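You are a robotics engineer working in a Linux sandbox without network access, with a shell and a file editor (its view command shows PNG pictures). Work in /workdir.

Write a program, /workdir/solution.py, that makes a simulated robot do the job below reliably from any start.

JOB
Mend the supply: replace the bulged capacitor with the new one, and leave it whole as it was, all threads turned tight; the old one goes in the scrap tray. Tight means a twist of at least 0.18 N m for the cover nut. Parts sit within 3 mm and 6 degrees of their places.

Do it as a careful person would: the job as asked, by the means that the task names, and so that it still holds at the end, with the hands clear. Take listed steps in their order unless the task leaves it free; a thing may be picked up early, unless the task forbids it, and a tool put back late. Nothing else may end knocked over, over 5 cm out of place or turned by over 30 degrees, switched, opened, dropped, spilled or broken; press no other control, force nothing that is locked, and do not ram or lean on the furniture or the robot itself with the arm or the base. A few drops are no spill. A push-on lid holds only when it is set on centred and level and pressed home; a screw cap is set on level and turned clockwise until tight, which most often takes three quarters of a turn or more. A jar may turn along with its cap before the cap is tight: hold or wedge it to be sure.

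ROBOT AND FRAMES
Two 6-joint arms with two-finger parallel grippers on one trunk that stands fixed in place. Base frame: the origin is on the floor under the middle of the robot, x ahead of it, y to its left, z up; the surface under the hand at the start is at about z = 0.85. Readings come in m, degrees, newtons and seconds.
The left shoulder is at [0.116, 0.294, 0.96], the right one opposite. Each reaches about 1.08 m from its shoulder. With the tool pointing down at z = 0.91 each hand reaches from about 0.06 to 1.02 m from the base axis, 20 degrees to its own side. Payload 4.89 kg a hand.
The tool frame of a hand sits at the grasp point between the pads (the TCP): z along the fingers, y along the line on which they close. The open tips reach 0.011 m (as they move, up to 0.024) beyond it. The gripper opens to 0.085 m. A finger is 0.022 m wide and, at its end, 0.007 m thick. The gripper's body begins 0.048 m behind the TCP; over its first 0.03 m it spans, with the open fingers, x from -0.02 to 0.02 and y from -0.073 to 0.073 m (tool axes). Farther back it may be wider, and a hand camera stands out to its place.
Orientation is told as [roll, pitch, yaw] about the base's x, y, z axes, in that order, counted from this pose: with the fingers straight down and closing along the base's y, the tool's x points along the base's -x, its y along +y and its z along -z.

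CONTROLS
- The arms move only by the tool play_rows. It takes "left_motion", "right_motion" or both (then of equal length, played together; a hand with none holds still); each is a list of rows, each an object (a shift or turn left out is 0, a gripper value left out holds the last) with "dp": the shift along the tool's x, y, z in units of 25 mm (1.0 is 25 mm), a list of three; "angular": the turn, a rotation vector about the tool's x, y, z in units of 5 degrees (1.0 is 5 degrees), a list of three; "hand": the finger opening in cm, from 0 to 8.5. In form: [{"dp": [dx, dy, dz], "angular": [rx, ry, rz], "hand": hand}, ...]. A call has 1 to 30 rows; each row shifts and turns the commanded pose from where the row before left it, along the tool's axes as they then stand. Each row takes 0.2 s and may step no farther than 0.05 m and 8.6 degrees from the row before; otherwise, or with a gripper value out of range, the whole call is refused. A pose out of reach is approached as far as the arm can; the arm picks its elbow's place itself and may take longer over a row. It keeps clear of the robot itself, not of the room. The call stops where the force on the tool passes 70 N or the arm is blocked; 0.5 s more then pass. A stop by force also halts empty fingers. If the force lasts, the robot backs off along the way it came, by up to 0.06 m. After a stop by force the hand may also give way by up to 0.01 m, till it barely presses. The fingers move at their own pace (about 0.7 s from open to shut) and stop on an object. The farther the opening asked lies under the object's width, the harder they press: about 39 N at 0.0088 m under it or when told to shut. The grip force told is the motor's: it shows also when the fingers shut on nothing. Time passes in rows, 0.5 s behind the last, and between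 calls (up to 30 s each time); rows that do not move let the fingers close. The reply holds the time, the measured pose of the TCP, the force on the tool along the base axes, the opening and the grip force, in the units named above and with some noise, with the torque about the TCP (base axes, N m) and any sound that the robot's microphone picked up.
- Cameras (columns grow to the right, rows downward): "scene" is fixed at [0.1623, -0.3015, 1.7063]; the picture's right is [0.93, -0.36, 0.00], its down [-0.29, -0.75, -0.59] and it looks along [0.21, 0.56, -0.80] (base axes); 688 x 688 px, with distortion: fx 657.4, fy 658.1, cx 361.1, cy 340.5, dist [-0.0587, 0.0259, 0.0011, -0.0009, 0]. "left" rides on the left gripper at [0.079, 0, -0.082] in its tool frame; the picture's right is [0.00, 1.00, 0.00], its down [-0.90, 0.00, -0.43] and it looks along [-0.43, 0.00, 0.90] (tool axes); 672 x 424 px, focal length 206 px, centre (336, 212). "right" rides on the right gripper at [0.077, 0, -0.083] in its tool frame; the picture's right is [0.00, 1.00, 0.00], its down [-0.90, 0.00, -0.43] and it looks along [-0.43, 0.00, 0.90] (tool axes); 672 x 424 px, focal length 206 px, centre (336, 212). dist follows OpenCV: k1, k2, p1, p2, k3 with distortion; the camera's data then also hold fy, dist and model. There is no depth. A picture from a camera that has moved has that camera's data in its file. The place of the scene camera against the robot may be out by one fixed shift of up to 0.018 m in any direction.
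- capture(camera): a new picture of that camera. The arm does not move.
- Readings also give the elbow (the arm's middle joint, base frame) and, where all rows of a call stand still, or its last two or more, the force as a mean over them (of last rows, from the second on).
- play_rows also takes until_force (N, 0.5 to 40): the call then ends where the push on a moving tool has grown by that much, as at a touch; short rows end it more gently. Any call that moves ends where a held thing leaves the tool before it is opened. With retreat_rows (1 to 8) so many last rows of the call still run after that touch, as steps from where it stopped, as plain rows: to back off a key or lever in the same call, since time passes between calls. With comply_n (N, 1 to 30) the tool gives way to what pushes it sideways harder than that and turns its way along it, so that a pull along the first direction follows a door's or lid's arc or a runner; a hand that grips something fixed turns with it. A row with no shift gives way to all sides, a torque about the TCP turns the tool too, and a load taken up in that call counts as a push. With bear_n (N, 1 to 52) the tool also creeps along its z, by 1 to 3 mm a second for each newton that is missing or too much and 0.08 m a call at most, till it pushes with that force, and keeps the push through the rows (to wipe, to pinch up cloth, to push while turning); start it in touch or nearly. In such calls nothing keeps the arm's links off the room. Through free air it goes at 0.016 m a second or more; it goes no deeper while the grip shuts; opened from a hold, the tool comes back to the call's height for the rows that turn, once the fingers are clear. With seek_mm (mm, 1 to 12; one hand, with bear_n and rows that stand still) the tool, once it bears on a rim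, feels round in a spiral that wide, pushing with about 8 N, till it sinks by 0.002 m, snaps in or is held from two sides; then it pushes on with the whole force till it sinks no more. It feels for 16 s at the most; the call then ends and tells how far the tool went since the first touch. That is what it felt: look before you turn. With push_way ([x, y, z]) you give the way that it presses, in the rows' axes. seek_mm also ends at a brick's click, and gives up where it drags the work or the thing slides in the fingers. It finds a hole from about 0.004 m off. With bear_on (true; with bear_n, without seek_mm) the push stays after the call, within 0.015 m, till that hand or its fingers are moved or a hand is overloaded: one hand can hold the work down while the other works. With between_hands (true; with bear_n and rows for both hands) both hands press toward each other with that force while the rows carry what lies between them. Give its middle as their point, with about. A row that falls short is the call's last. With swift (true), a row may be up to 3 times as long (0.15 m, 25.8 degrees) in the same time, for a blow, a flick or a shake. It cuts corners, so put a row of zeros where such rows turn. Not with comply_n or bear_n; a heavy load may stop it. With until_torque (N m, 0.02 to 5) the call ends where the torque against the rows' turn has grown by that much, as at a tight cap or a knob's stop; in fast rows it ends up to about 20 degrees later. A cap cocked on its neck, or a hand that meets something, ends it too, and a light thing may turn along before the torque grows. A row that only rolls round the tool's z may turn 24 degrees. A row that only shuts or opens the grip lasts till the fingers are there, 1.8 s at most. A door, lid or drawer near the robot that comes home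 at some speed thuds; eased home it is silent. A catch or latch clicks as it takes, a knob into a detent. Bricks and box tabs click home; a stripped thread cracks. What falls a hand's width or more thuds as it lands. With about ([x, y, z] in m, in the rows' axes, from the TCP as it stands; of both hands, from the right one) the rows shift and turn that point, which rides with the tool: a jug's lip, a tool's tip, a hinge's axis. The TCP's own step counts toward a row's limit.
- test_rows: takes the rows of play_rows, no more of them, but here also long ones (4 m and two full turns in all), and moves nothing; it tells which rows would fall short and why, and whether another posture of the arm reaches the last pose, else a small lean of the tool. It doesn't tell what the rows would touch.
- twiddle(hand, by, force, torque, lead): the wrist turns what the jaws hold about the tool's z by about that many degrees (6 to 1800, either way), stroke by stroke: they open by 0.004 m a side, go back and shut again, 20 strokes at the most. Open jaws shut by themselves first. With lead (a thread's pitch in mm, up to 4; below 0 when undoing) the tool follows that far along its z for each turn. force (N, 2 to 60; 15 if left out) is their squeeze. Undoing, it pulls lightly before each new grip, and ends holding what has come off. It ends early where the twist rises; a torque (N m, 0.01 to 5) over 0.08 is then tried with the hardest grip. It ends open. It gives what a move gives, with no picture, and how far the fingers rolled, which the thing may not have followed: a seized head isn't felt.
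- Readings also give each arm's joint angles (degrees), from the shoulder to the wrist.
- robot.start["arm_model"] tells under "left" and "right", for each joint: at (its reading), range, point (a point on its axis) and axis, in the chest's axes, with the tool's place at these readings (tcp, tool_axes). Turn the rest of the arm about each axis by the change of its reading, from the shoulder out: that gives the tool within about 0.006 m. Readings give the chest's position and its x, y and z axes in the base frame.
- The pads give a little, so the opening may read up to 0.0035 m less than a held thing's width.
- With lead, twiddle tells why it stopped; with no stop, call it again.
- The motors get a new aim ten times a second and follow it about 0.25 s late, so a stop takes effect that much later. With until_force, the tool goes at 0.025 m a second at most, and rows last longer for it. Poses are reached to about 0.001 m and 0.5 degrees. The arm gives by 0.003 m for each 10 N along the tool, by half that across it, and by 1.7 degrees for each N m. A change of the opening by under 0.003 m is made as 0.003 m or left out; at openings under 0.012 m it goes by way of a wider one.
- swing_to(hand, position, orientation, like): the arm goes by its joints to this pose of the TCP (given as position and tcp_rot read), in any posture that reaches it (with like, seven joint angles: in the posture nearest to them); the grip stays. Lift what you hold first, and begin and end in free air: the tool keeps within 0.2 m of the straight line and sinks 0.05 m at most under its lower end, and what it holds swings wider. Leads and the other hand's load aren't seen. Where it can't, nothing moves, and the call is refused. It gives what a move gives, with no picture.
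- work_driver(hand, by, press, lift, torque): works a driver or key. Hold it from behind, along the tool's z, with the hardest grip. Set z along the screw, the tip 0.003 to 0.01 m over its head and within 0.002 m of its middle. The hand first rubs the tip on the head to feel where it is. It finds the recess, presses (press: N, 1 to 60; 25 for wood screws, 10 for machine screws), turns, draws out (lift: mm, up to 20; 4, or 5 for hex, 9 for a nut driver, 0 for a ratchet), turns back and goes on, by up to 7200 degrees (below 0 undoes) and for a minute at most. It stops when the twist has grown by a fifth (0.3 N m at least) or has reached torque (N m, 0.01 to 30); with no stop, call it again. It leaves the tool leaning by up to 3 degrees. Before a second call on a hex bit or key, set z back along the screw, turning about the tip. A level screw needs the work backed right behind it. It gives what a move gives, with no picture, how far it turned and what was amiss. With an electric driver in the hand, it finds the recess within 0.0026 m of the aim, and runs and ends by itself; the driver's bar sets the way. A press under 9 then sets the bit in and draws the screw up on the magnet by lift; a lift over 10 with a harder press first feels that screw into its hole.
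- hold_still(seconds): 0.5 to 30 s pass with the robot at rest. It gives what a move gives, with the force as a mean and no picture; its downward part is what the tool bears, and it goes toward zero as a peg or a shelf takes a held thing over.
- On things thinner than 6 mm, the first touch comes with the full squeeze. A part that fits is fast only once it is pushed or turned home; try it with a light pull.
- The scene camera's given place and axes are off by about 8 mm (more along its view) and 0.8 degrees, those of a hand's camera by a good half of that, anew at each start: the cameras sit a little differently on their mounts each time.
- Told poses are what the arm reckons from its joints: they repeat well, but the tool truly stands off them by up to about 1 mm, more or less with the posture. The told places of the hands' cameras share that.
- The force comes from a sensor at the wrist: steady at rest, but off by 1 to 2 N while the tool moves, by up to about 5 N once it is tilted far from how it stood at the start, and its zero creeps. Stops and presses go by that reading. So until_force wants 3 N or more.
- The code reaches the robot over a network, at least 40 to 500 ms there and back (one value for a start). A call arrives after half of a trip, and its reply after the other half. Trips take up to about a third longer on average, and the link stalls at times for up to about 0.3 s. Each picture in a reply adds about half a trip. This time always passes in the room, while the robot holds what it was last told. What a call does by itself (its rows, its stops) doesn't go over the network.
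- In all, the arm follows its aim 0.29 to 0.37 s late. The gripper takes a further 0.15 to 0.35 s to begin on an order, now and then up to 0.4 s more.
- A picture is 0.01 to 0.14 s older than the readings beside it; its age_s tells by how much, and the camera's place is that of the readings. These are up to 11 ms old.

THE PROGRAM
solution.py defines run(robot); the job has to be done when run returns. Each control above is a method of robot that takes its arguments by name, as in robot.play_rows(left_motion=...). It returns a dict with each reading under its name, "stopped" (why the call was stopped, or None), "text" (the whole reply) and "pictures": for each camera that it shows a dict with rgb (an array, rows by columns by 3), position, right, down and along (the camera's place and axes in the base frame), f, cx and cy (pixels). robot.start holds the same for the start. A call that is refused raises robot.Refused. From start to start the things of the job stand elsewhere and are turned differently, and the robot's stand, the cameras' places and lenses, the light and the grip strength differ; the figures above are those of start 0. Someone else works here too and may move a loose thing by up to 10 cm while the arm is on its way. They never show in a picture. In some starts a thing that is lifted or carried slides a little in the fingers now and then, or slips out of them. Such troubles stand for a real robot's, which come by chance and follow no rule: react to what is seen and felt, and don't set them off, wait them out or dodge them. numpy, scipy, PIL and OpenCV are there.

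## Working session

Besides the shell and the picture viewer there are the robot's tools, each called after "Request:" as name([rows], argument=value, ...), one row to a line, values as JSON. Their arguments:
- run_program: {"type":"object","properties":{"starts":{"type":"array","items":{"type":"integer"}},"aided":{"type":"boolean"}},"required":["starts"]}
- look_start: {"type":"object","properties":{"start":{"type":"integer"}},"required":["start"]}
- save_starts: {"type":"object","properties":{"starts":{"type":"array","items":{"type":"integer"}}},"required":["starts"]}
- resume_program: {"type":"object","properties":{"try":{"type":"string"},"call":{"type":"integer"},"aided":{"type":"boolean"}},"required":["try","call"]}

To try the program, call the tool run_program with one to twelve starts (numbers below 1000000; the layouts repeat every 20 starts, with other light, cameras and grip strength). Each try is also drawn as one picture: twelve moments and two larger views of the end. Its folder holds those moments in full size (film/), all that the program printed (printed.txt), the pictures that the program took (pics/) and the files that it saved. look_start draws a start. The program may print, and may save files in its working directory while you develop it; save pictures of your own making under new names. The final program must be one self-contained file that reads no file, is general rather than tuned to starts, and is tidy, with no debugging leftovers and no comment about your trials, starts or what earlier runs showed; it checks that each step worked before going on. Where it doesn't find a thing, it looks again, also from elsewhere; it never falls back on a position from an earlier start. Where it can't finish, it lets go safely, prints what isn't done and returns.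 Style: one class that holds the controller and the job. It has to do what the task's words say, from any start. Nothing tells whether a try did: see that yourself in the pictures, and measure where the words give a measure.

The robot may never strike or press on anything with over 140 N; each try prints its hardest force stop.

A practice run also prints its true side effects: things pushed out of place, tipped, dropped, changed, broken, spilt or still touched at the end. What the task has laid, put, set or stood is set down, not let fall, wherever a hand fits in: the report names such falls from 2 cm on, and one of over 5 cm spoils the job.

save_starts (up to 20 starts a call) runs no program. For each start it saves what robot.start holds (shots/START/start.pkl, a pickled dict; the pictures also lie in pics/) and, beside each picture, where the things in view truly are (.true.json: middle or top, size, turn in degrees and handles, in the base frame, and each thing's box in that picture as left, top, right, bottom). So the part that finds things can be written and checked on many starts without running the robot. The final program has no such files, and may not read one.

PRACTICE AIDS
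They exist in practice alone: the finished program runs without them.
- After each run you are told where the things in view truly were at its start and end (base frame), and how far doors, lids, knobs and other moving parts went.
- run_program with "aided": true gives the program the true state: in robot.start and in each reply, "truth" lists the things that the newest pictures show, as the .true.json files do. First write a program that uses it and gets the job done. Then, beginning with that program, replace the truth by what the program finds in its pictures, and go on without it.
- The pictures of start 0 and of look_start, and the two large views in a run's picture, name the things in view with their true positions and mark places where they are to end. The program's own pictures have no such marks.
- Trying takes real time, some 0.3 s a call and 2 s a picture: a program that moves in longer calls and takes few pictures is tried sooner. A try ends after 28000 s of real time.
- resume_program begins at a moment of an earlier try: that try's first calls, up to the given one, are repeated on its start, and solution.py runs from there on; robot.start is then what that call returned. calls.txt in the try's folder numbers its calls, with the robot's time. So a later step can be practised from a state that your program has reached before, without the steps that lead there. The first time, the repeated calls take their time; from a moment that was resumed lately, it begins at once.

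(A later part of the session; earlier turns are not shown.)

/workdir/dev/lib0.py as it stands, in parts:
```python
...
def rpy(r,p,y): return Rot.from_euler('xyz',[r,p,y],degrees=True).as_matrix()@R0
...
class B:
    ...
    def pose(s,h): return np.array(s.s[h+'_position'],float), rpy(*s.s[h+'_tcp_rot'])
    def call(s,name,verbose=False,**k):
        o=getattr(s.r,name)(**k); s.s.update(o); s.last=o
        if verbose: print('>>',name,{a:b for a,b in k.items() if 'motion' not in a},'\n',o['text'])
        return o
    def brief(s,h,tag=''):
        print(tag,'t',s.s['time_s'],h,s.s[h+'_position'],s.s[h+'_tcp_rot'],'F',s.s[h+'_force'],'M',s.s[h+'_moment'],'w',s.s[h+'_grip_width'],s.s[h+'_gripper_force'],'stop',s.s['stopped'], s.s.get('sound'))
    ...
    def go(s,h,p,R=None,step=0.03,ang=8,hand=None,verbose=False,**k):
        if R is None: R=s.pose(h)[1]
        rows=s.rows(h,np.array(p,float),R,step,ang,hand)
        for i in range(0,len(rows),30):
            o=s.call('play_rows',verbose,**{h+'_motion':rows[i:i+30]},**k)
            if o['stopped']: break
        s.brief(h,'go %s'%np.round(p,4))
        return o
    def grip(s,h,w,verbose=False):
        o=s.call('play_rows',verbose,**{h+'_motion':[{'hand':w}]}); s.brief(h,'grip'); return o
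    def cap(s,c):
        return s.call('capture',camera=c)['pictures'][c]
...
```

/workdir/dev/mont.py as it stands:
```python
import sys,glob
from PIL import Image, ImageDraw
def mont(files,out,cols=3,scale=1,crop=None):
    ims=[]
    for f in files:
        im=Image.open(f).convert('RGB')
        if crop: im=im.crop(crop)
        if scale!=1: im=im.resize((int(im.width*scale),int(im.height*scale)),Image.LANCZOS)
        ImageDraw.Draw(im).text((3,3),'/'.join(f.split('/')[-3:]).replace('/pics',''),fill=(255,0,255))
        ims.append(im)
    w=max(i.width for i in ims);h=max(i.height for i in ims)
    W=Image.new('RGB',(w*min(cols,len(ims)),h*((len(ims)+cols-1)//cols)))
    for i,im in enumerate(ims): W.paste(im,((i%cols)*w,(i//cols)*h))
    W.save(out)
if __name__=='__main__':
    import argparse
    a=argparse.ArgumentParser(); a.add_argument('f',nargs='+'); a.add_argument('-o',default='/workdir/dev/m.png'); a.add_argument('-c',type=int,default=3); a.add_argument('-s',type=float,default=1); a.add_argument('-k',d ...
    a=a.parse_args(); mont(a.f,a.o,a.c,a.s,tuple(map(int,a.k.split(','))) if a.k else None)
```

View /workdir/dev/m.png

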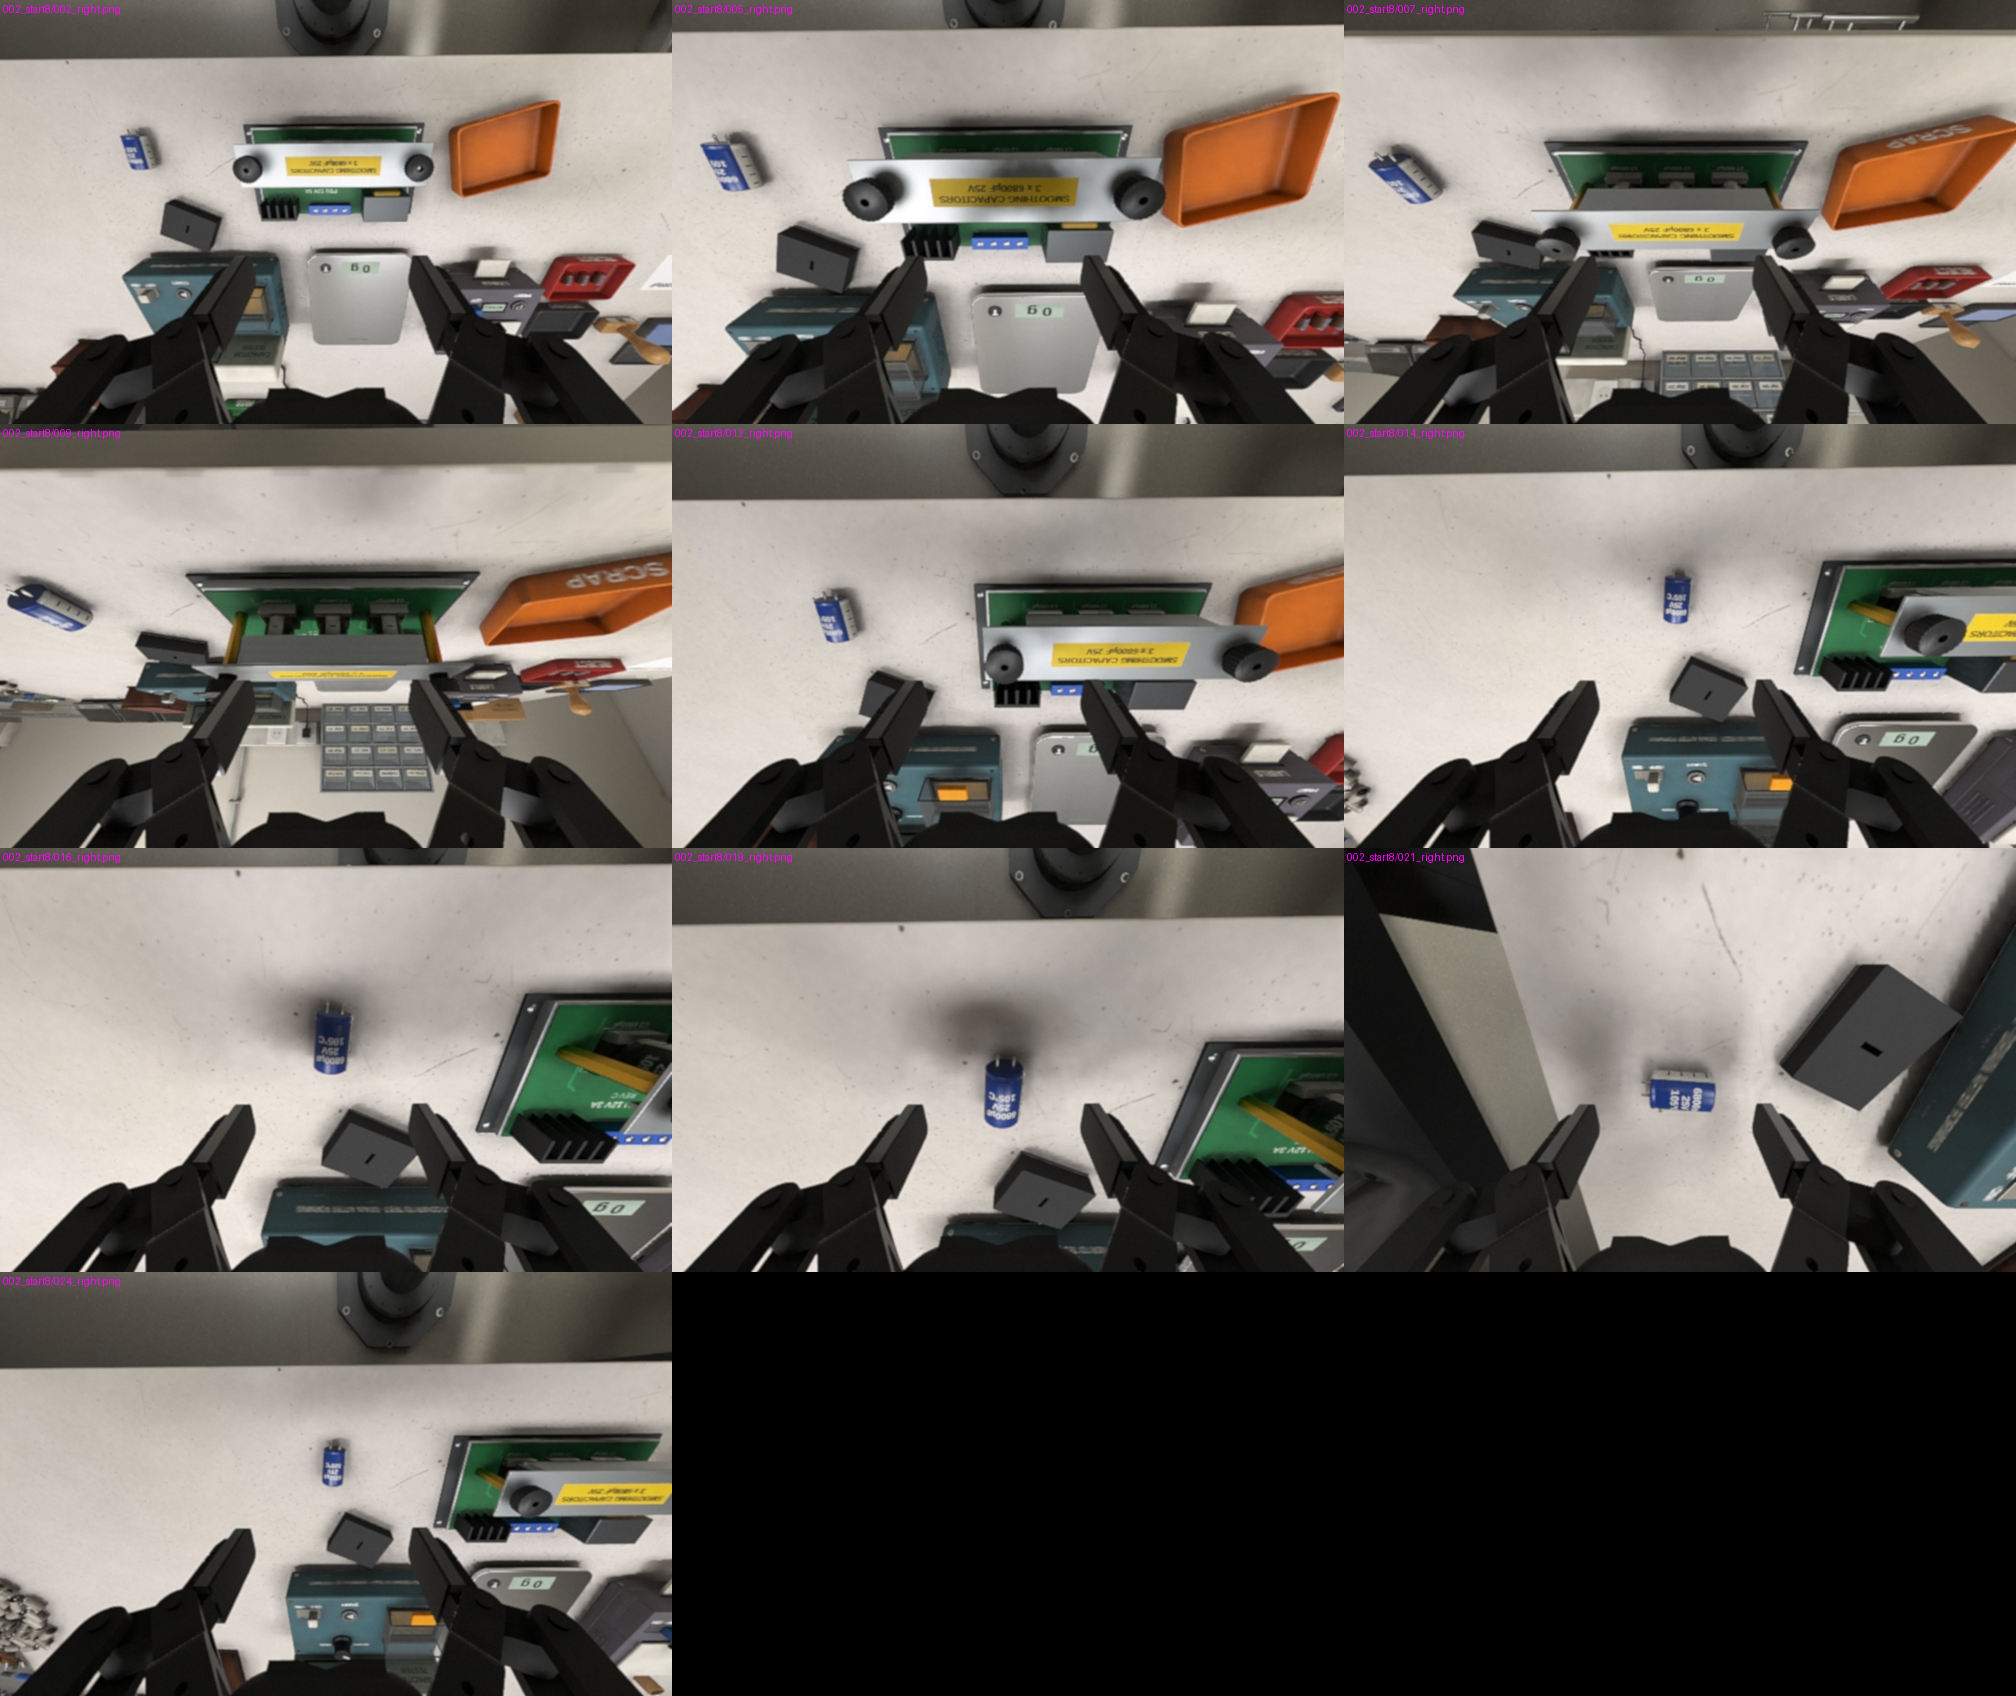

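```bash
cd /workdir; cat dev/lib0.py > solution.py; cat >> solution.py <<'E'
def short(o):
    return ' | '.join(l for l in o['text'].split('\n') if not any(l.startswith(k) for k in('left_','right_','chest','time_s','right joints','left joints')))
def run(robot):
    b=B(robot); h='right'
    T=robot.start['truth']
    g=lambda n:[t for t in T if n in t['name']]
    cov=np.array(g('capacitor cover')[0]['centre']); new=np.array(g('new cap')[0]['centre'])
    b.go(h,[0.40,-0.35,0.95],rpy(0,0,0))
    for w in (8.5,6,4.4,3.4,2.4,0):
        b.go(h,[0.40,-0.35,0.885],rpy(0,0,0)); b.grip(h,w)
        o=b.go(h,[0.40,-0.35,0.855],rpy(0,0,0),step=0.002,until_force=4); print(short(o))
        o=b.call('hold_still',seconds=0.5); b.brief(h)
    b.go(h,[0.40,-0.35,1.0],rpy(0,0,0),hand=4.5)
    b.go(h,[cov[0],cov[1]-0.082,1.0],rpy(0,0,0))
    b.go(h,[cov[0],cov[1]-0.082,0.946],rpy(0,0,0)); b.cap(h)
    b.grip(h,0); b.cap(h)
    for k in range(4):
        o=b.call('twiddle',hand=h,by=-720,force=30,lead=-1.0); print(short(o)); b.brief(h); b.cap(h)
        if b.s[h+'_gripper_force']>3: break
    p,R=b.pose(h)
    b.go(h,p+[0,0,0.04],R,step=0.005); b.cap(h); b.cap('scene')
E
```

```text
(no output)
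```

Request:
run_program(starts=[8], aided=true)

```text
start 8: the program ran to its end; ended at 265 s after 42 calls; force stops 0; side effects: ps nut2 is still touched; picture: runs/003_start8/film.png
truly, at the start (base frame, m): capacitor cover middle [0.466, 0.01, 0.908], turned -90.0 degrees; smoothing capacitor middle [0.466, 0.056, 0.89], turned -90.0 degrees; new capacitor middle [0.456, -0.234, 0.862], turned 175.0 degrees; smoothing capacitor middle [0.466, -0.036, 0.89], turned -90.0 degrees; cover nut middle [0.466, 0.092, 0.928], turned -90.0 degrees; cover nut middle [0.466, -0.072, 0.928], turned -90.0 degrees; bulged capacitor middle [0.466, 0.01, 0.89], turned -90.0 degrees; scrap tray top [0.463, 0.216, 0.854], turned -74.0 degrees; tester switch middle [0.655, -0.263, 0.908], slid to 0.0 (shut 0.0, open 0.014); print key middle [0.681, 0.285, 0.907], slid to -0.0 (shut 0.0, open 0.002); printer switch middle [0.683, 0.217, 0.913], slid to 0.0 (shut 0.0, open 0.014); tester start key middle [0.658, -0.215, 0.902], slid to -0.0 (shut 0.0, open 0.002); tester dial middle [0.718, -0.225, 0.909], turned to 0.0 degrees (shut 0.0, open 120.0); tester cover middle [0.664, -0.128, 0.92], turned to -0.0 degrees (shut 0.0, open 100.0); printer lid middle [0.753, 0.25, 0.908], turned to -0.0 degrees (shut 0.0, open 100.0); small foam holder middle [0.566, -0.202, 0.86], turned -117.0 degrees
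truly, at the end (base frame, m): capacitor cover middle [0.466, 0.01, 0.908], turned -90.0 degrees; smoothing capacitor middle [0.466, 0.056, 0.89], turned -90.0 degrees; new capacitor middle [0.456, -0.234, 0.862], turned 175.0 degrees; smoothing capacitor middle [0.466, -0.036, 0.89], turned -90.0 degrees; cover nut middle [0.466, 0.092, 0.928], turned -90.0 degrees; cover nut middle [0.466, -0.072, 0.977], turned 88.0 degrees; bulged capacitor middle [0.466, 0.01, 0.89], turned -90.0 degrees; scrap tray top [0.463, 0.216, 0.854], turned -74.0 degrees; small foam holder middle [0.566, -0.202, 0.86], turned -117.0 degrees; tester cover middle [0.664, -0.128, 0.92], turned to -0.0 degrees (shut 0.0, open 100.0); parts scale tare button middle [0.639, -0.005, 0.869], slid to -0.0 (shut 0.0, open 0.002); tester start key middle [0.658, -0.215, 0.902], slid to -0.0 (shut 0.0, open 0.002); print key middle [0.681, 0.285, 0.907], slid to -0.0 (shut 0.0, open 0.002); printer switch middle [0.683, 0.217, 0.913], slid to 0.0 (shut 0.0, open 0.014); tester switch middle [0.655, -0.263, 0.908], slid to 0.0 (shut 0.0, open 0.014); printer lid middle [0.753, 0.25, 0.908], turned to -0.0 degrees (shut 0.0, open 100.0)
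truly, parts that move: tester switch slides from 0 (shut) to 14 (open) mm: 0 at the start, 0 to 0 on the way, 0 at the end; print key slides from 0 (shut) to 2 (open) mm: -0 at the start, -0 to -0 on the way, -0 at the end; printer switch slides from 0 (shut) to 14 (open) mm: 0 at the start, 0 to 0 on the way, 0 at the end; tester start key slides from 0 (shut) to 2 (open) mm: -0 at the start, -0 to -0 on the way, -0 at the end; tester dial turns from 0 (shut) to 120 (open) degrees: 0 at the start, 0 to 0 on the way, 0 at the end; tester cover turns from 0 (shut) to 100 (open) degrees: -0 at the start, -0 to -0 on the way, -0 at the end; printer lid turns from 0 (shut) to 100 (open) degrees: -0 at the start, -0 to -0 on the way, -0 at the end; parts scale tare button slides from 0 (shut) to 2 (open) mm: -0 at the start, -0 to -0 on the way, -0 at the end
s far along as the tool got
 t 38.6 right [0.3997, -0.3502, 0.8738] [0.0, 0.0, -0.1] F [-0.4, 0.1, 0.4] M [-0.01, -0.04, 0.01] w 0.0244 0.1 stop None None
go [ 0.4   -0.35   0.885] t 39.8 right [0.3995, -0.35, 0.8853] [0.0, 0.0, 0.5] F [0.3, 0.1, -0.6] M [-0.01, 0.05, -0.02] w 0.0244 0.1 stop None None
grip t 41.5 right [0.3995, -0.35, 0.8853] [0.0, 0.0, 0.5] F [0.1, 0.0, -0.6] M [0.01, 0.01, -0.03] w 0.0 31.3 stop None None
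go [ 0.4   -0.35   0.855] t 44.1 right [0.4, -0.3501, 0.8737] [0.0, 0.1, 0.4] F [0.4, 0.2, 0.4] M [0.0, 0.03, 0.0] w 0.0 31.7 stop stopped in row 8 (right hand): the force on the tool changed by as much as was asked; the commanded pose now lies on the row's line, as far along as the tool got None
stopped in row 8 (right hand): the force on the tool changed by as much as was asked; the commanded pose now lies on the row's line, as far along as the tool got
 t 45.4 right [0.4, -0.3501, 0.8737] [0.0, 0.1, 0.4] F [0.2, 0.2, -0.1] M [-0.02, 0.03, 0.0] w 0.0 31.5 stop None None
go [ 0.4  -0.35  1.  ] t 47.4 right [0.4001, -0.3495, 1.0006] [0.0, -0.1, -0.1] F [-0.3, 0.0, -0.6] M [-0.01, -0.03, 0.01] w 0.0452 0.0 stop None None
go [ 0.466 -0.072  1.   ] t 50.3 right [0.4667, -0.0718, 0.9988] [-0.2, 0.0, -0.1] F [-0.2, 0.0, -0.6] M [0.02, -0.05, 0.0] w 0.0452 0.1 stop None None
go [ 0.466 -0.072  0.946] t 51.7 right [0.4661, -0.0723, 0.9466] [0.0, 0.0, -0.1] F [0.2, -0.2, 0.5] M [0.03, 0.02, 0.01] w 0.0452 0.0 stop None None
grip t 54.4 right [0.4663, -0.0724, 0.9468] [0.0, 0.0, -0.1] F [0.5, -0.8, 0.6] M [-0.05, 0.09, -0.01] w 0.026 42.7 stop None None
fingers rolled: -720.0 | strokes: 5
 t 109.5 right [0.4662, -0.0725, 0.949] [0.2, 0.0, 179.8] F [0.2, -0.1, -0.1] M [0.01, 0.04, 0.01] w 0.038 0.0 stop None None
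fingers rolled: -720.0 | strokes: 5
 t 174.2 right [0.4657, -0.0725, 0.9523] [-0.5, 0.2, 179.3] F [0.1, -0.3, -0.3] M [0.06, 0.01, -0.01] w 0.0384 0.1 stop None None
fingers rolled: -720.0 | strokes: 5
 t 240.7 right [0.4668, -0.0724, 0.9543] [-0.1, 0.1, 179.8] F [-0.2, 0.3, 0.1] M [-0.04, -0.02, -0.01] w 0.0384 0.1 stop None None
fingers rolled: -180.0 | strokes: 2 | stopped: it has come off its thread and is still held
 t 260.1 right [0.4658, -0.0724, 0.9597] [0.1, 0.0, 179.7] F [0.2, 0.4, -0.3] M [-0.07, 0.05, 0.0] w 0.026 42.8 stop it has come off its thread and is still held None
go [ 0.4658 -0.0724  0.9997] t 263.5 right [0.466, -0.0724, 0.9991] [0.1, 0.1, 179.7] F [0.1, -0.2, -0.8] M [0.03, 0.04, 0.0] w 0.026 43.0 stop None None
```

```bash
cd /workdir; grep -E "^ t " runs/003_start8/printed.txt | head -6; grep "0.855" runs/003_start8/printed.txt | cut -c1-140; python3 dev/mont.py $(ls runs/003_start8/pics/*right.png | tail -n +2) $(ls runs/003_start8/pics/*scene.png | tail -1) -k 150,100,520,380 -c 4 -s 1.3
```

```text
 t 10.9 right [0.3997, -0.3506, 0.8608] [0.0, 0.0, 0.4] F [-0.3, -0.5, 0.5] M [0.07, -0.02, 0.01] w 0.0852 0.0 stop None None
 t 18.3 right [0.4002, -0.3499, 0.8688] [0.0, 0.0, -0.1] F [0.0, 0.4, 0.4] M [-0.05, 0.0, 0.01] w 0.0604 0.1 stop None None
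 t 25.3 right [0.4, -0.35, 0.8719] [0.0, 0.0, -0.1] F [-0.4, 0.1, 0.7] M [0.0, -0.04, 0.01] w 0.0444 0.0 stop None None
 t 31.9 right [0.4, -0.35, 0.8731] [0.0, 0.0, -0.1] F [-0.2, 0.4, 0.6] M [-0.05, -0.03, 0.01] w 0.0344 0.1 stop None None
 t 38.6 right [0.3997, -0.3502, 0.8738] [0.0, 0.0, -0.1] F [-0.4, 0.1, 0.4] M [-0.01, -0.04, 0.01] w 0.0244 0.1 stop None None
 t 45.4 right [0.4, -0.3501, 0.8737] [0.0, 0.1, 0.4] F [0.2, 0.2, -0.1] M [-0.02, 0.03, 0.0] w 0.0 31.5 stop None None
go [ 0.4   -0.35   0.855] t 9.6 right [0.3998, -0.3505, 0.8608] [0.0, 0.0, 0.4] F [0.2, -0.3, 1.0] M [0.05, -0.01, 0.01] w 0.0852 0.1 stop s
go [ 0.4   -0.35   0.855] t 17.0 right [0.4003, -0.3499, 0.8688] [0.0, 0.0, -0.1] F [0.3, 0.4, 0.6] M [-0.04, 0.01, 0.02] w 0.0604 0.0 stop 
go [ 0.4   -0.35   0.855] t 24.0 right [0.4, -0.35, 0.8719] [0.0, 0.0, -0.1] F [-0.3, 0.1, 0.6] M [0.0, -0.06, 0.02] w 0.0444 0.0 stop stopp
go [ 0.4   -0.35   0.855] t 30.6 right [0.4, -0.35, 0.8731] [0.0, 0.0, -0.1] F [-0.3, 0.3, 0.6] M [-0.03, -0.05, 0.01] w 0.0344 0.2 stop sto
go [ 0.4   -0.35   0.855] t 37.2 right [0.3997, -0.3502, 0.8738] [0.0, 0.1, -0.1] F [-0.2, 0.1, 0.5] M [-0.02, -0.04, 0.01] w 0.0244 0.1 sto
go [ 0.4   -0.35   0.855] t 44.1 right [0.4, -0.3501, 0.8737] [0.0, 0.1, 0.4] F [0.4, 0.2, 0.4] M [0.0, 0.03, 0.0] w 0.0 31.7 stop stopped i
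```

View /workdir/dev/m.png

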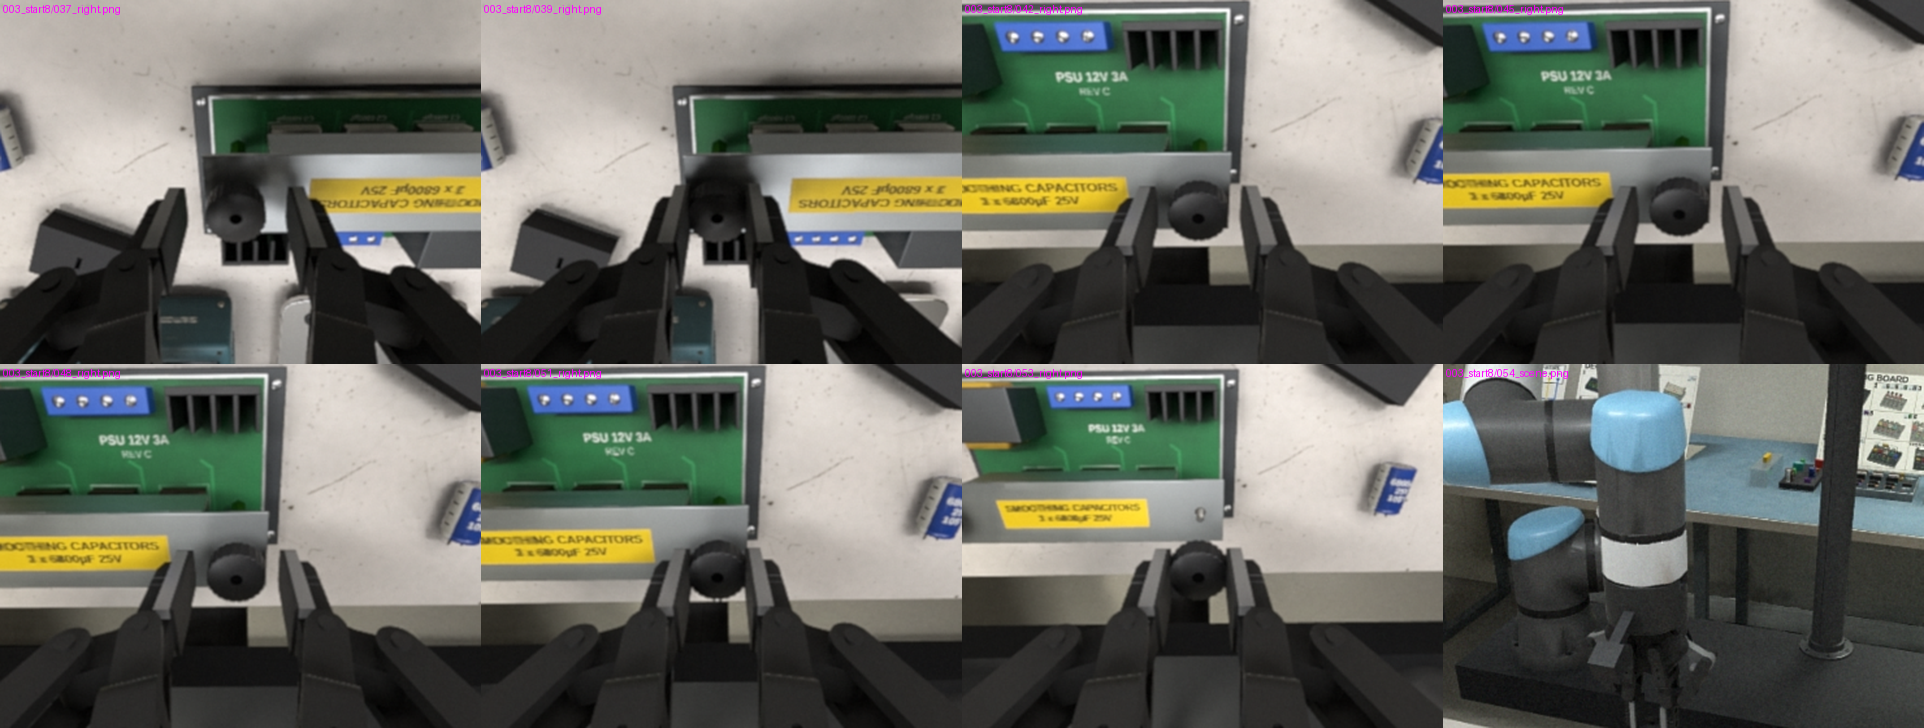

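```bash
cd /workdir; cat >> dev/lib0.py <<'E'
def short(o):
    return ' | '.join(l for l in o['text'].split('\n') if not any(l.startswith(k) for k in('left_','right_','chest','time_s','right joints','left joints')))
def unwind(b,h,yaw_to,p=None):
    k=h+" joints allow a turn about the tool's z of"
    j=b.s[h+'_joint angles'][6]; print('j7',j,b.s.get(k))
    yaw=b.s[h+'_tcp_rot'][2]
    d=(yaw_to-yaw+180)%360-180
    sg=-1 if h=='right' else 1
    best=min((d,d-360,d+360),key=lambda x:abs(j+sg*-x*-1*-1*-1) if False else abs(j+(-x if h=='right' else x)))
    n=int(np.ceil(abs(best)/20))
    if n: b.call('play_rows',**{h+'_motion':[{'angular':[0,0,-best/n/5]}]*n})
    b.brief(h,'unwound'); print(b.s[h+'_joint angles'])
E
cat dev/lib0.py > solution.py; cat >> solution.py <<'E'
def run(robot):
    print(robot.start.keys())
    o=robot.hold_still(seconds=0.5); robot.start.update(o)
    b=B(robot); h='right'
    cov=np.array([0.466,0.01,0.908])
    unwind(b,h,0)
    b.go(h,[0.35,-0.08,1.0],rpy(0,0,0))
    b.go(h,[0.35,-0.08,0.89],rpy(0,0,0))
    b.go(h,[0.35,-0.08,0.865],rpy(0,0,0),step=0.002,until_force=4)
    b.grip(h,4.5); b.cap(h)
    b.go(h,[0.35,-0.08,1.0],rpy(0,0,0))
    b.go(h,[cov[0],cov[1]+0.082,1.0],rpy(0,0,0))
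    b.go(h,[cov[0],cov[1]+0.082,0.946],rpy(0,0,0))
    for k in range(4):
        o=b.call('twiddle',hand=h,by=-1800,force=30,lead=-0.7); print(short(o)); b.brief(h)
        if b.s[h+'_gripper_force']>3: break
    p,R=b.pose(h)
    b.go(h,p+[0,0,0.04],R,step=0.005)
    unwind(b,h,0)
    b.go(h,[0.35,0.10,1.0],rpy(0,0,0))
    b.go(h,[0.35,0.10,0.89],rpy(0,0,0))
    b.go(h,[0.35,0.10,0.865],rpy(0,0,0),step=0.002,until_force=4)
    b.grip(h,7); b.cap(h)
    b.go(h,[0.35,0.10,1.0],rpy(0,0,0))
    b.go(h,[cov[0],cov[1]+0.082,0.96],rpy(0,0,0)); b.cap(h)
    b.go(h,[cov[0],cov[1],0.96],rpy(0,0,0)); b.cap(h)
    b.go(h,[cov[0],cov[1],0.96],rpy(0,0,90)); b.cap(h)
    b.go(h,[cov[0],cov[1],0.921],rpy(0,0,90)); b.cap(h)
    b.grip(h,3.5); b.cap(h)
    b.go(h,[cov[0],cov[1],0.98],rpy(0,0,90),step=0.005); b.cap(h); b.cap('scene')
    b.go(h,[0.40,-0.40,1.0],rpy(0,0,90))
    b.go(h,[0.40,-0.40,0.89],rpy(0,0,90))
    b.go(h,[0.40,-0.40,0.865],rpy(0,0,90),step=0.002,until_force=4)
    b.grip(h,7); b.cap(h)
    b.go(h,[0.40,-0.40,1.0],rpy(0,0,90)); b.cap(h)
    b.go(h,[cov[0]+0.06,cov[1],1.0],rpy(0,0,0)); b.cap(h)
    b.go(h,[cov[0]+0.03,cov[1],0.95],rpy(0,0,0)); b.cap(h)
    b.go(h,[cov[0],cov[1],0.95],rpy(0,0,0)); b.cap(h)
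    b.go(h,[cov[0]-0.03,cov[1],0.95],rpy(0,-30,0)); b.cap(h)
    b.go(h,[cov[0],cov[1],0.96],rpy(0,0,90)); b.cap(h); b.cap('scene')
E
```

```text
(no output)
```

Request:
resume_program(try="003_start8", call=42, aided=true)

```text
start 8: the program ran to its end; ended at 529 s after 52 calls; force stops 0; side effects: ps nut1 on the floor; ps nut2 on the floor; picture: runs/004_start8/film.png
truly, at the start (base frame, m): capacitor cover middle [0.466, 0.01, 0.908], turned -90.0 degrees; smoothing capacitor middle [0.466, 0.056, 0.89], turned -90.0 degrees; new capacitor middle [0.456, -0.234, 0.862], turned 175.0 degrees; smoothing capacitor middle [0.466, -0.036, 0.89], turned -90.0 degrees; cover nut middle [0.466, 0.092, 0.928], turned -90.0 degrees; cover nut middle [0.466, -0.072, 0.928], turned -90.0 degrees; bulged capacitor middle [0.466, 0.01, 0.89], turned -90.0 degrees; scrap tray top [0.463, 0.216, 0.854], turned -74.0 degrees; tester switch middle [0.655, -0.263, 0.908], slid to 0.0 (shut 0.0, open 0.014); print key middle [0.681, 0.285, 0.907], slid to -0.0 (shut 0.0, open 0.002); printer switch middle [0.683, 0.217, 0.913], slid to 0.0 (shut 0.0, open 0.014); tester start key middle [0.658, -0.215, 0.902], slid to -0.0 (shut 0.0, open 0.002); tester dial middle [0.718, -0.225, 0.909], turned to 0.0 degrees (shut 0.0, open 120.0); tester cover middle [0.664, -0.128, 0.92], turned to -0.0 degrees (shut 0.0, open 100.0); printer lid middle [0.753, 0.25, 0.908], turned to -0.0 degrees (shut 0.0, open 100.0); small foam holder middle [0.566, -0.202, 0.86], turned -117.0 degrees
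truly, at the end (base frame, m): 
truly, parts that move: tester switch slides from 0 (shut) to 14 (open) mm: 0 at the start, 0 to 0 on the way, 0 at the end; print key slides from 0 (shut) to 2 (open) mm: -0 at the start, -0 to -0 on the way, -0 at the end; printer switch slides from 0 (shut) to 14 (open) mm: 0 at the start, 0 to 0 on the way, 0 at the end; tester start key slides from 0 (shut) to 2 (open) mm: -0 at the start, -0 to -0 on the way, -0 at the end; tester dial turns from 0 (shut) to 120 (open) degrees: 0 at the start, 0 to 0 on the way, 0 at the end; tester cover turns from 0 (shut) to 100 (open) degrees: -0 at the start, -0 to -0 on the way, -0 at the end; printer lid turns from 0 (shut) to 100 (open) degrees: -0 at the start, -0 to -0 on the way, -0 at the end; parts scale tare button slides from 0 (shut) to 2 (open) mm: -0 at the start, -0 to -0 on the way, -0 at the end
 stop None None
go [0.466 0.092 0.96 ] t 484.8 right [0.4665, 0.092, 0.9599] [-0.1, 0.5, -0.1] F [-0.1, -0.1, -0.2] M [0.02, 0.01, -0.01] w 0.07 0.0 stop None None
go [0.466 0.01  0.96 ] t 486.9 right [0.4656, 0.0104, 0.9596] [0.1, -0.1, 0.4] F [0.3, 0.3, -0.2] M [-0.04, 0.08, -0.02] w 0.07 0.2 stop None None
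go [0.466 0.01  0.96 ] t 490.9 right [0.4657, 0.0102, 0.9594] [-0.2, 0.1, 90.0] F [0.1, 0.3, -0.6] M [-0.04, 0.05, -0.02] w 0.07 0.0 stop None None
go [0.466 0.01  0.921] t 492.8 right [0.4657, 0.0101, 0.9211] [-0.1, 0.2, 89.9] F [0.7, -0.2, 0.4] M [0.02, 0.13, 0.0] w 0.07 0.1 stop None None
grip t 495.1 right [0.4658, 0.0101, 0.9213] [-0.2, 0.2, 89.9] F [0.6, -0.1, 0.2] M [0.05, 0.11, 0.0] w 0.044 34.8 stop None None
go [0.466 0.01  0.98 ] t 499.0 right [0.4657, 0.0099, 0.9796] [0.4, -0.2, 89.9] F [0.2, -0.2, -1.5] M [0.03, 0.05, -0.02] w 0.044 35.0 stop None None
go [ 0.4 -0.4  1. ] t 503.8 right [0.4013, -0.4003, 1.0007] [-0.1, 0.0, 89.9] F [0.3, 0.1, -1.0] M [-0.01, 0.07, -0.01] w 0.044 34.8 stop None None
go [ 0.4  -0.4   0.89] t 505.9 right [0.4002, -0.4, 0.8899] [-0.1, 0.0, 90.3] F [0.5, -0.1, -0.2] M [0.02, 0.08, 0.0] w 0.044 34.7 stop None None
go [ 0.4   -0.4    0.865] t 508.8 right [0.4006, -0.4, 0.8754] [-0.1, 0.1, 89.9] F [0.3, 0.0, 0.6] M [-0.02, 0.0, 0.01] w 0.044 35.1 stop stopped in row 10 (right hand): the force on the tool changed by as much as was asked; the commanded pose now lies on the row's line, as far along as the tool got None
grip t 510.6 right [0.4005, -0.4, 0.8754] [-0.1, 0.1, 90.0] F [0.0, -0.2, 0.2] M [0.03, 0.02, -0.02] w 0.0704 0.1 stop None None
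go [ 0.4 -0.4  1. ] t 513.1 right [0.3994, -0.3998, 0.9998] [0.2, -0.1, 89.9] F [0.2, 0.1, -0.3] M [-0.01, 0.06, -0.01] w 0.0704 0.0 stop None None
go [0.526 0.01  1.   ] t 517.8 right [0.5244, 0.0103, 1.0009] [0.2, -0.2, 0.2] F [0.1, -0.2, -0.2] M [0.01, 0.04, -0.01] w 0.0704 0.0 stop None None
go [0.496 0.01  0.95 ] t 519.7 right [0.4962, 0.0096, 0.9498] [-0.4, 0.0, 0.2] F [0.4, 0.0, 0.3] M [0.01, 0.08, -0.01] w 0.0704 0.0 stop None None
go [0.466 0.01  0.95 ] t 521.6 right [0.4662, 0.0103, 0.9504] [0.1, 0.1, -0.3] F [0.9, -0.1, 0.3] M [0.0, 0.16, -0.02] w 0.0704 0.1 stop None None
go [0.436 0.01  0.95 ] t 523.9 right [0.4354, 0.0101, 0.9499] [0.3, -30.1, 0.0] F [0.0, 1.0, -0.5] M [-0.09, 0.01, -0.08] w 0.0704 0.0 stop None None
go [0.466 0.01  0.96 ] t 527.8 right [0.4661, 0.0099, 0.9598] [0.0, -0.2, 90.2] F [0.0, -0.3, 0.1] M [0.04, 0.03, 0.0] w 0.0704 0.0 stop None None
```

```bash
cd /workdir; cut -c1-170 runs/004_start8/printed.txt | head -24; python3 dev/mont.py $(ls runs/004_start8/pics/*right.png | tail -n 15) -c 3
```

```text
dict_keys(['stopped', 'text', 'time_s', 'left_position', 'left_tcp_rot', 'left_force', 'left_moment', 'left_grip_width', 'left_gripper_force', 'left_joint angles', 'left_
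j7 -153.5 None
unwound t 268.7 right [0.4658, -0.0722, 0.9989] [-0.1, 0.0, 0.3] F [0.2, 0.4, -0.3] M [-0.04, 0.04, -0.02] w 0.026 42.5 stop None None
[26.1, 7.0, 0.0, 104.1, 111.0, 90.1, 25.8]
go [ 0.35 -0.08  1.  ] t 270.4 right [0.3496, -0.079, 1.0005] [-0.1, 0.0, -0.1] F [0.6, 0.3, 0.0] M [-0.02, 0.09, -0.01] w 0.026 42.8 stop None None
go [ 0.35 -0.08  0.89] t 272.3 right [0.3506, -0.0801, 0.89] [-0.1, 0.0, -0.1] F [0.4, 0.1, 0.1] M [-0.01, 0.08, 0.0] w 0.026 42.6 stop None None
go [ 0.35  -0.08   0.865] t 275.3 right [0.3508, -0.0802, 0.8741] [-0.1, 0.0, -0.1] F [0.4, 0.2, 0.9] M [-0.02, 0.05, -0.01] w 0.026 42.7 stop stopped in row 11 (right ha
grip t 277.1 right [0.3508, -0.0803, 0.8741] [-0.1, 0.0, -0.1] F [0.1, 0.1, 0.3] M [-0.01, 0.03, -0.01] w 0.0456 0.0 stop None None
go [ 0.35 -0.08  1.  ] t 279.6 right [0.3493, -0.0809, 0.9998] [0.0, 0.0, -0.1] F [0.5, 0.4, -0.5] M [-0.05, 0.08, -0.01] w 0.0456 0.0 stop None None
go [0.466 0.092 1.   ] t 282.0 right [0.4648, 0.0929, 1.0001] [0.1, -0.1, 0.4] F [-0.2, 0.2, -0.2] M [-0.01, -0.01, -0.02] w 0.0456 0.1 stop None None
go [0.466 0.092 0.946] t 283.4 right [0.4664, 0.092, 0.9461] [0.1, 0.0, -0.2] F [0.2, -0.3, 0.3] M [0.05, 0.05, -0.01] w 0.0456 0.1 stop None None
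fingers rolled: -910.0 | strokes: 6
 t 353.2 right [0.4664, 0.0918, 0.9489] [0.8, -0.1, -170.2] F [0.4, 0.2, -0.3] M [-0.03, 0.09, -0.03] w 0.038 0.0 stop None None
fingers rolled: -720.0 | strokes: 5
 t 418.5 right [0.4662, 0.0916, 0.9499] [-0.1, 0.4, -170.4] F [0.3, -0.2, -0.2] M [0.02, 0.05, -0.02] w 0.038 0.0 stop None None
fingers rolled: -540.0 | strokes: 4 | stopped: it has come off its thread and is still held
 t 466.0 right [0.466, 0.0915, 0.957] [-0.3, -0.2, -170.9] F [0.1, -0.4, -0.6] M [0.07, 0.04, -0.02] w 0.026 42.9 stop it has come off its thread and is still held None
go [0.466  0.0915 0.997 ] t 468.8 right [0.4661, 0.0915, 0.9968] [-0.3, -0.2, -170.9] F [0.3, -0.4, -0.7] M [0.06, 0.05, -0.03] w 0.026 43.0 stop None None
j7 -149.5 [320.0, -20.0]
unwound t 471.7 right [0.4661, 0.0915, 0.9966] [0.3, 0.3, 0.3] F [0.2, -0.2, -0.4] M [0.03, 0.06, -0.01] w 0.026 43.2 stop None None
[39.6, 22.7, 0.0, 84.2, 106.8, 89.6, 39.2]
go [0.35 0.1  1.  ] t 473.5 right [0.3503, 0.1003, 1.0002] [0.0, -0.1, -0.1] F [0.7, -0.5, -0.4] M [0.08, 0.12, 0.01] w 0.026 43.1 stop None None
go [0.35 0.1  0.89] t 475.3 right [0.35, 0.1002, 0.8896] [0.1, -0.1, -0.1] F [0.1, -0.3, 0.1] M [0.04, 0.05, 0.01] w 0.026 42.8 stop None None
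go [0.35  0.1   0.865] t 478.2 right [0.3499, 0.0997, 0.8739] [0.0, -0.1, -0.1] F [0.3, 0.3, 1.1] M [-0.03, 0.05, -0.01] w 0.026 43.4 stop stopped in row 11 (right hand):
```

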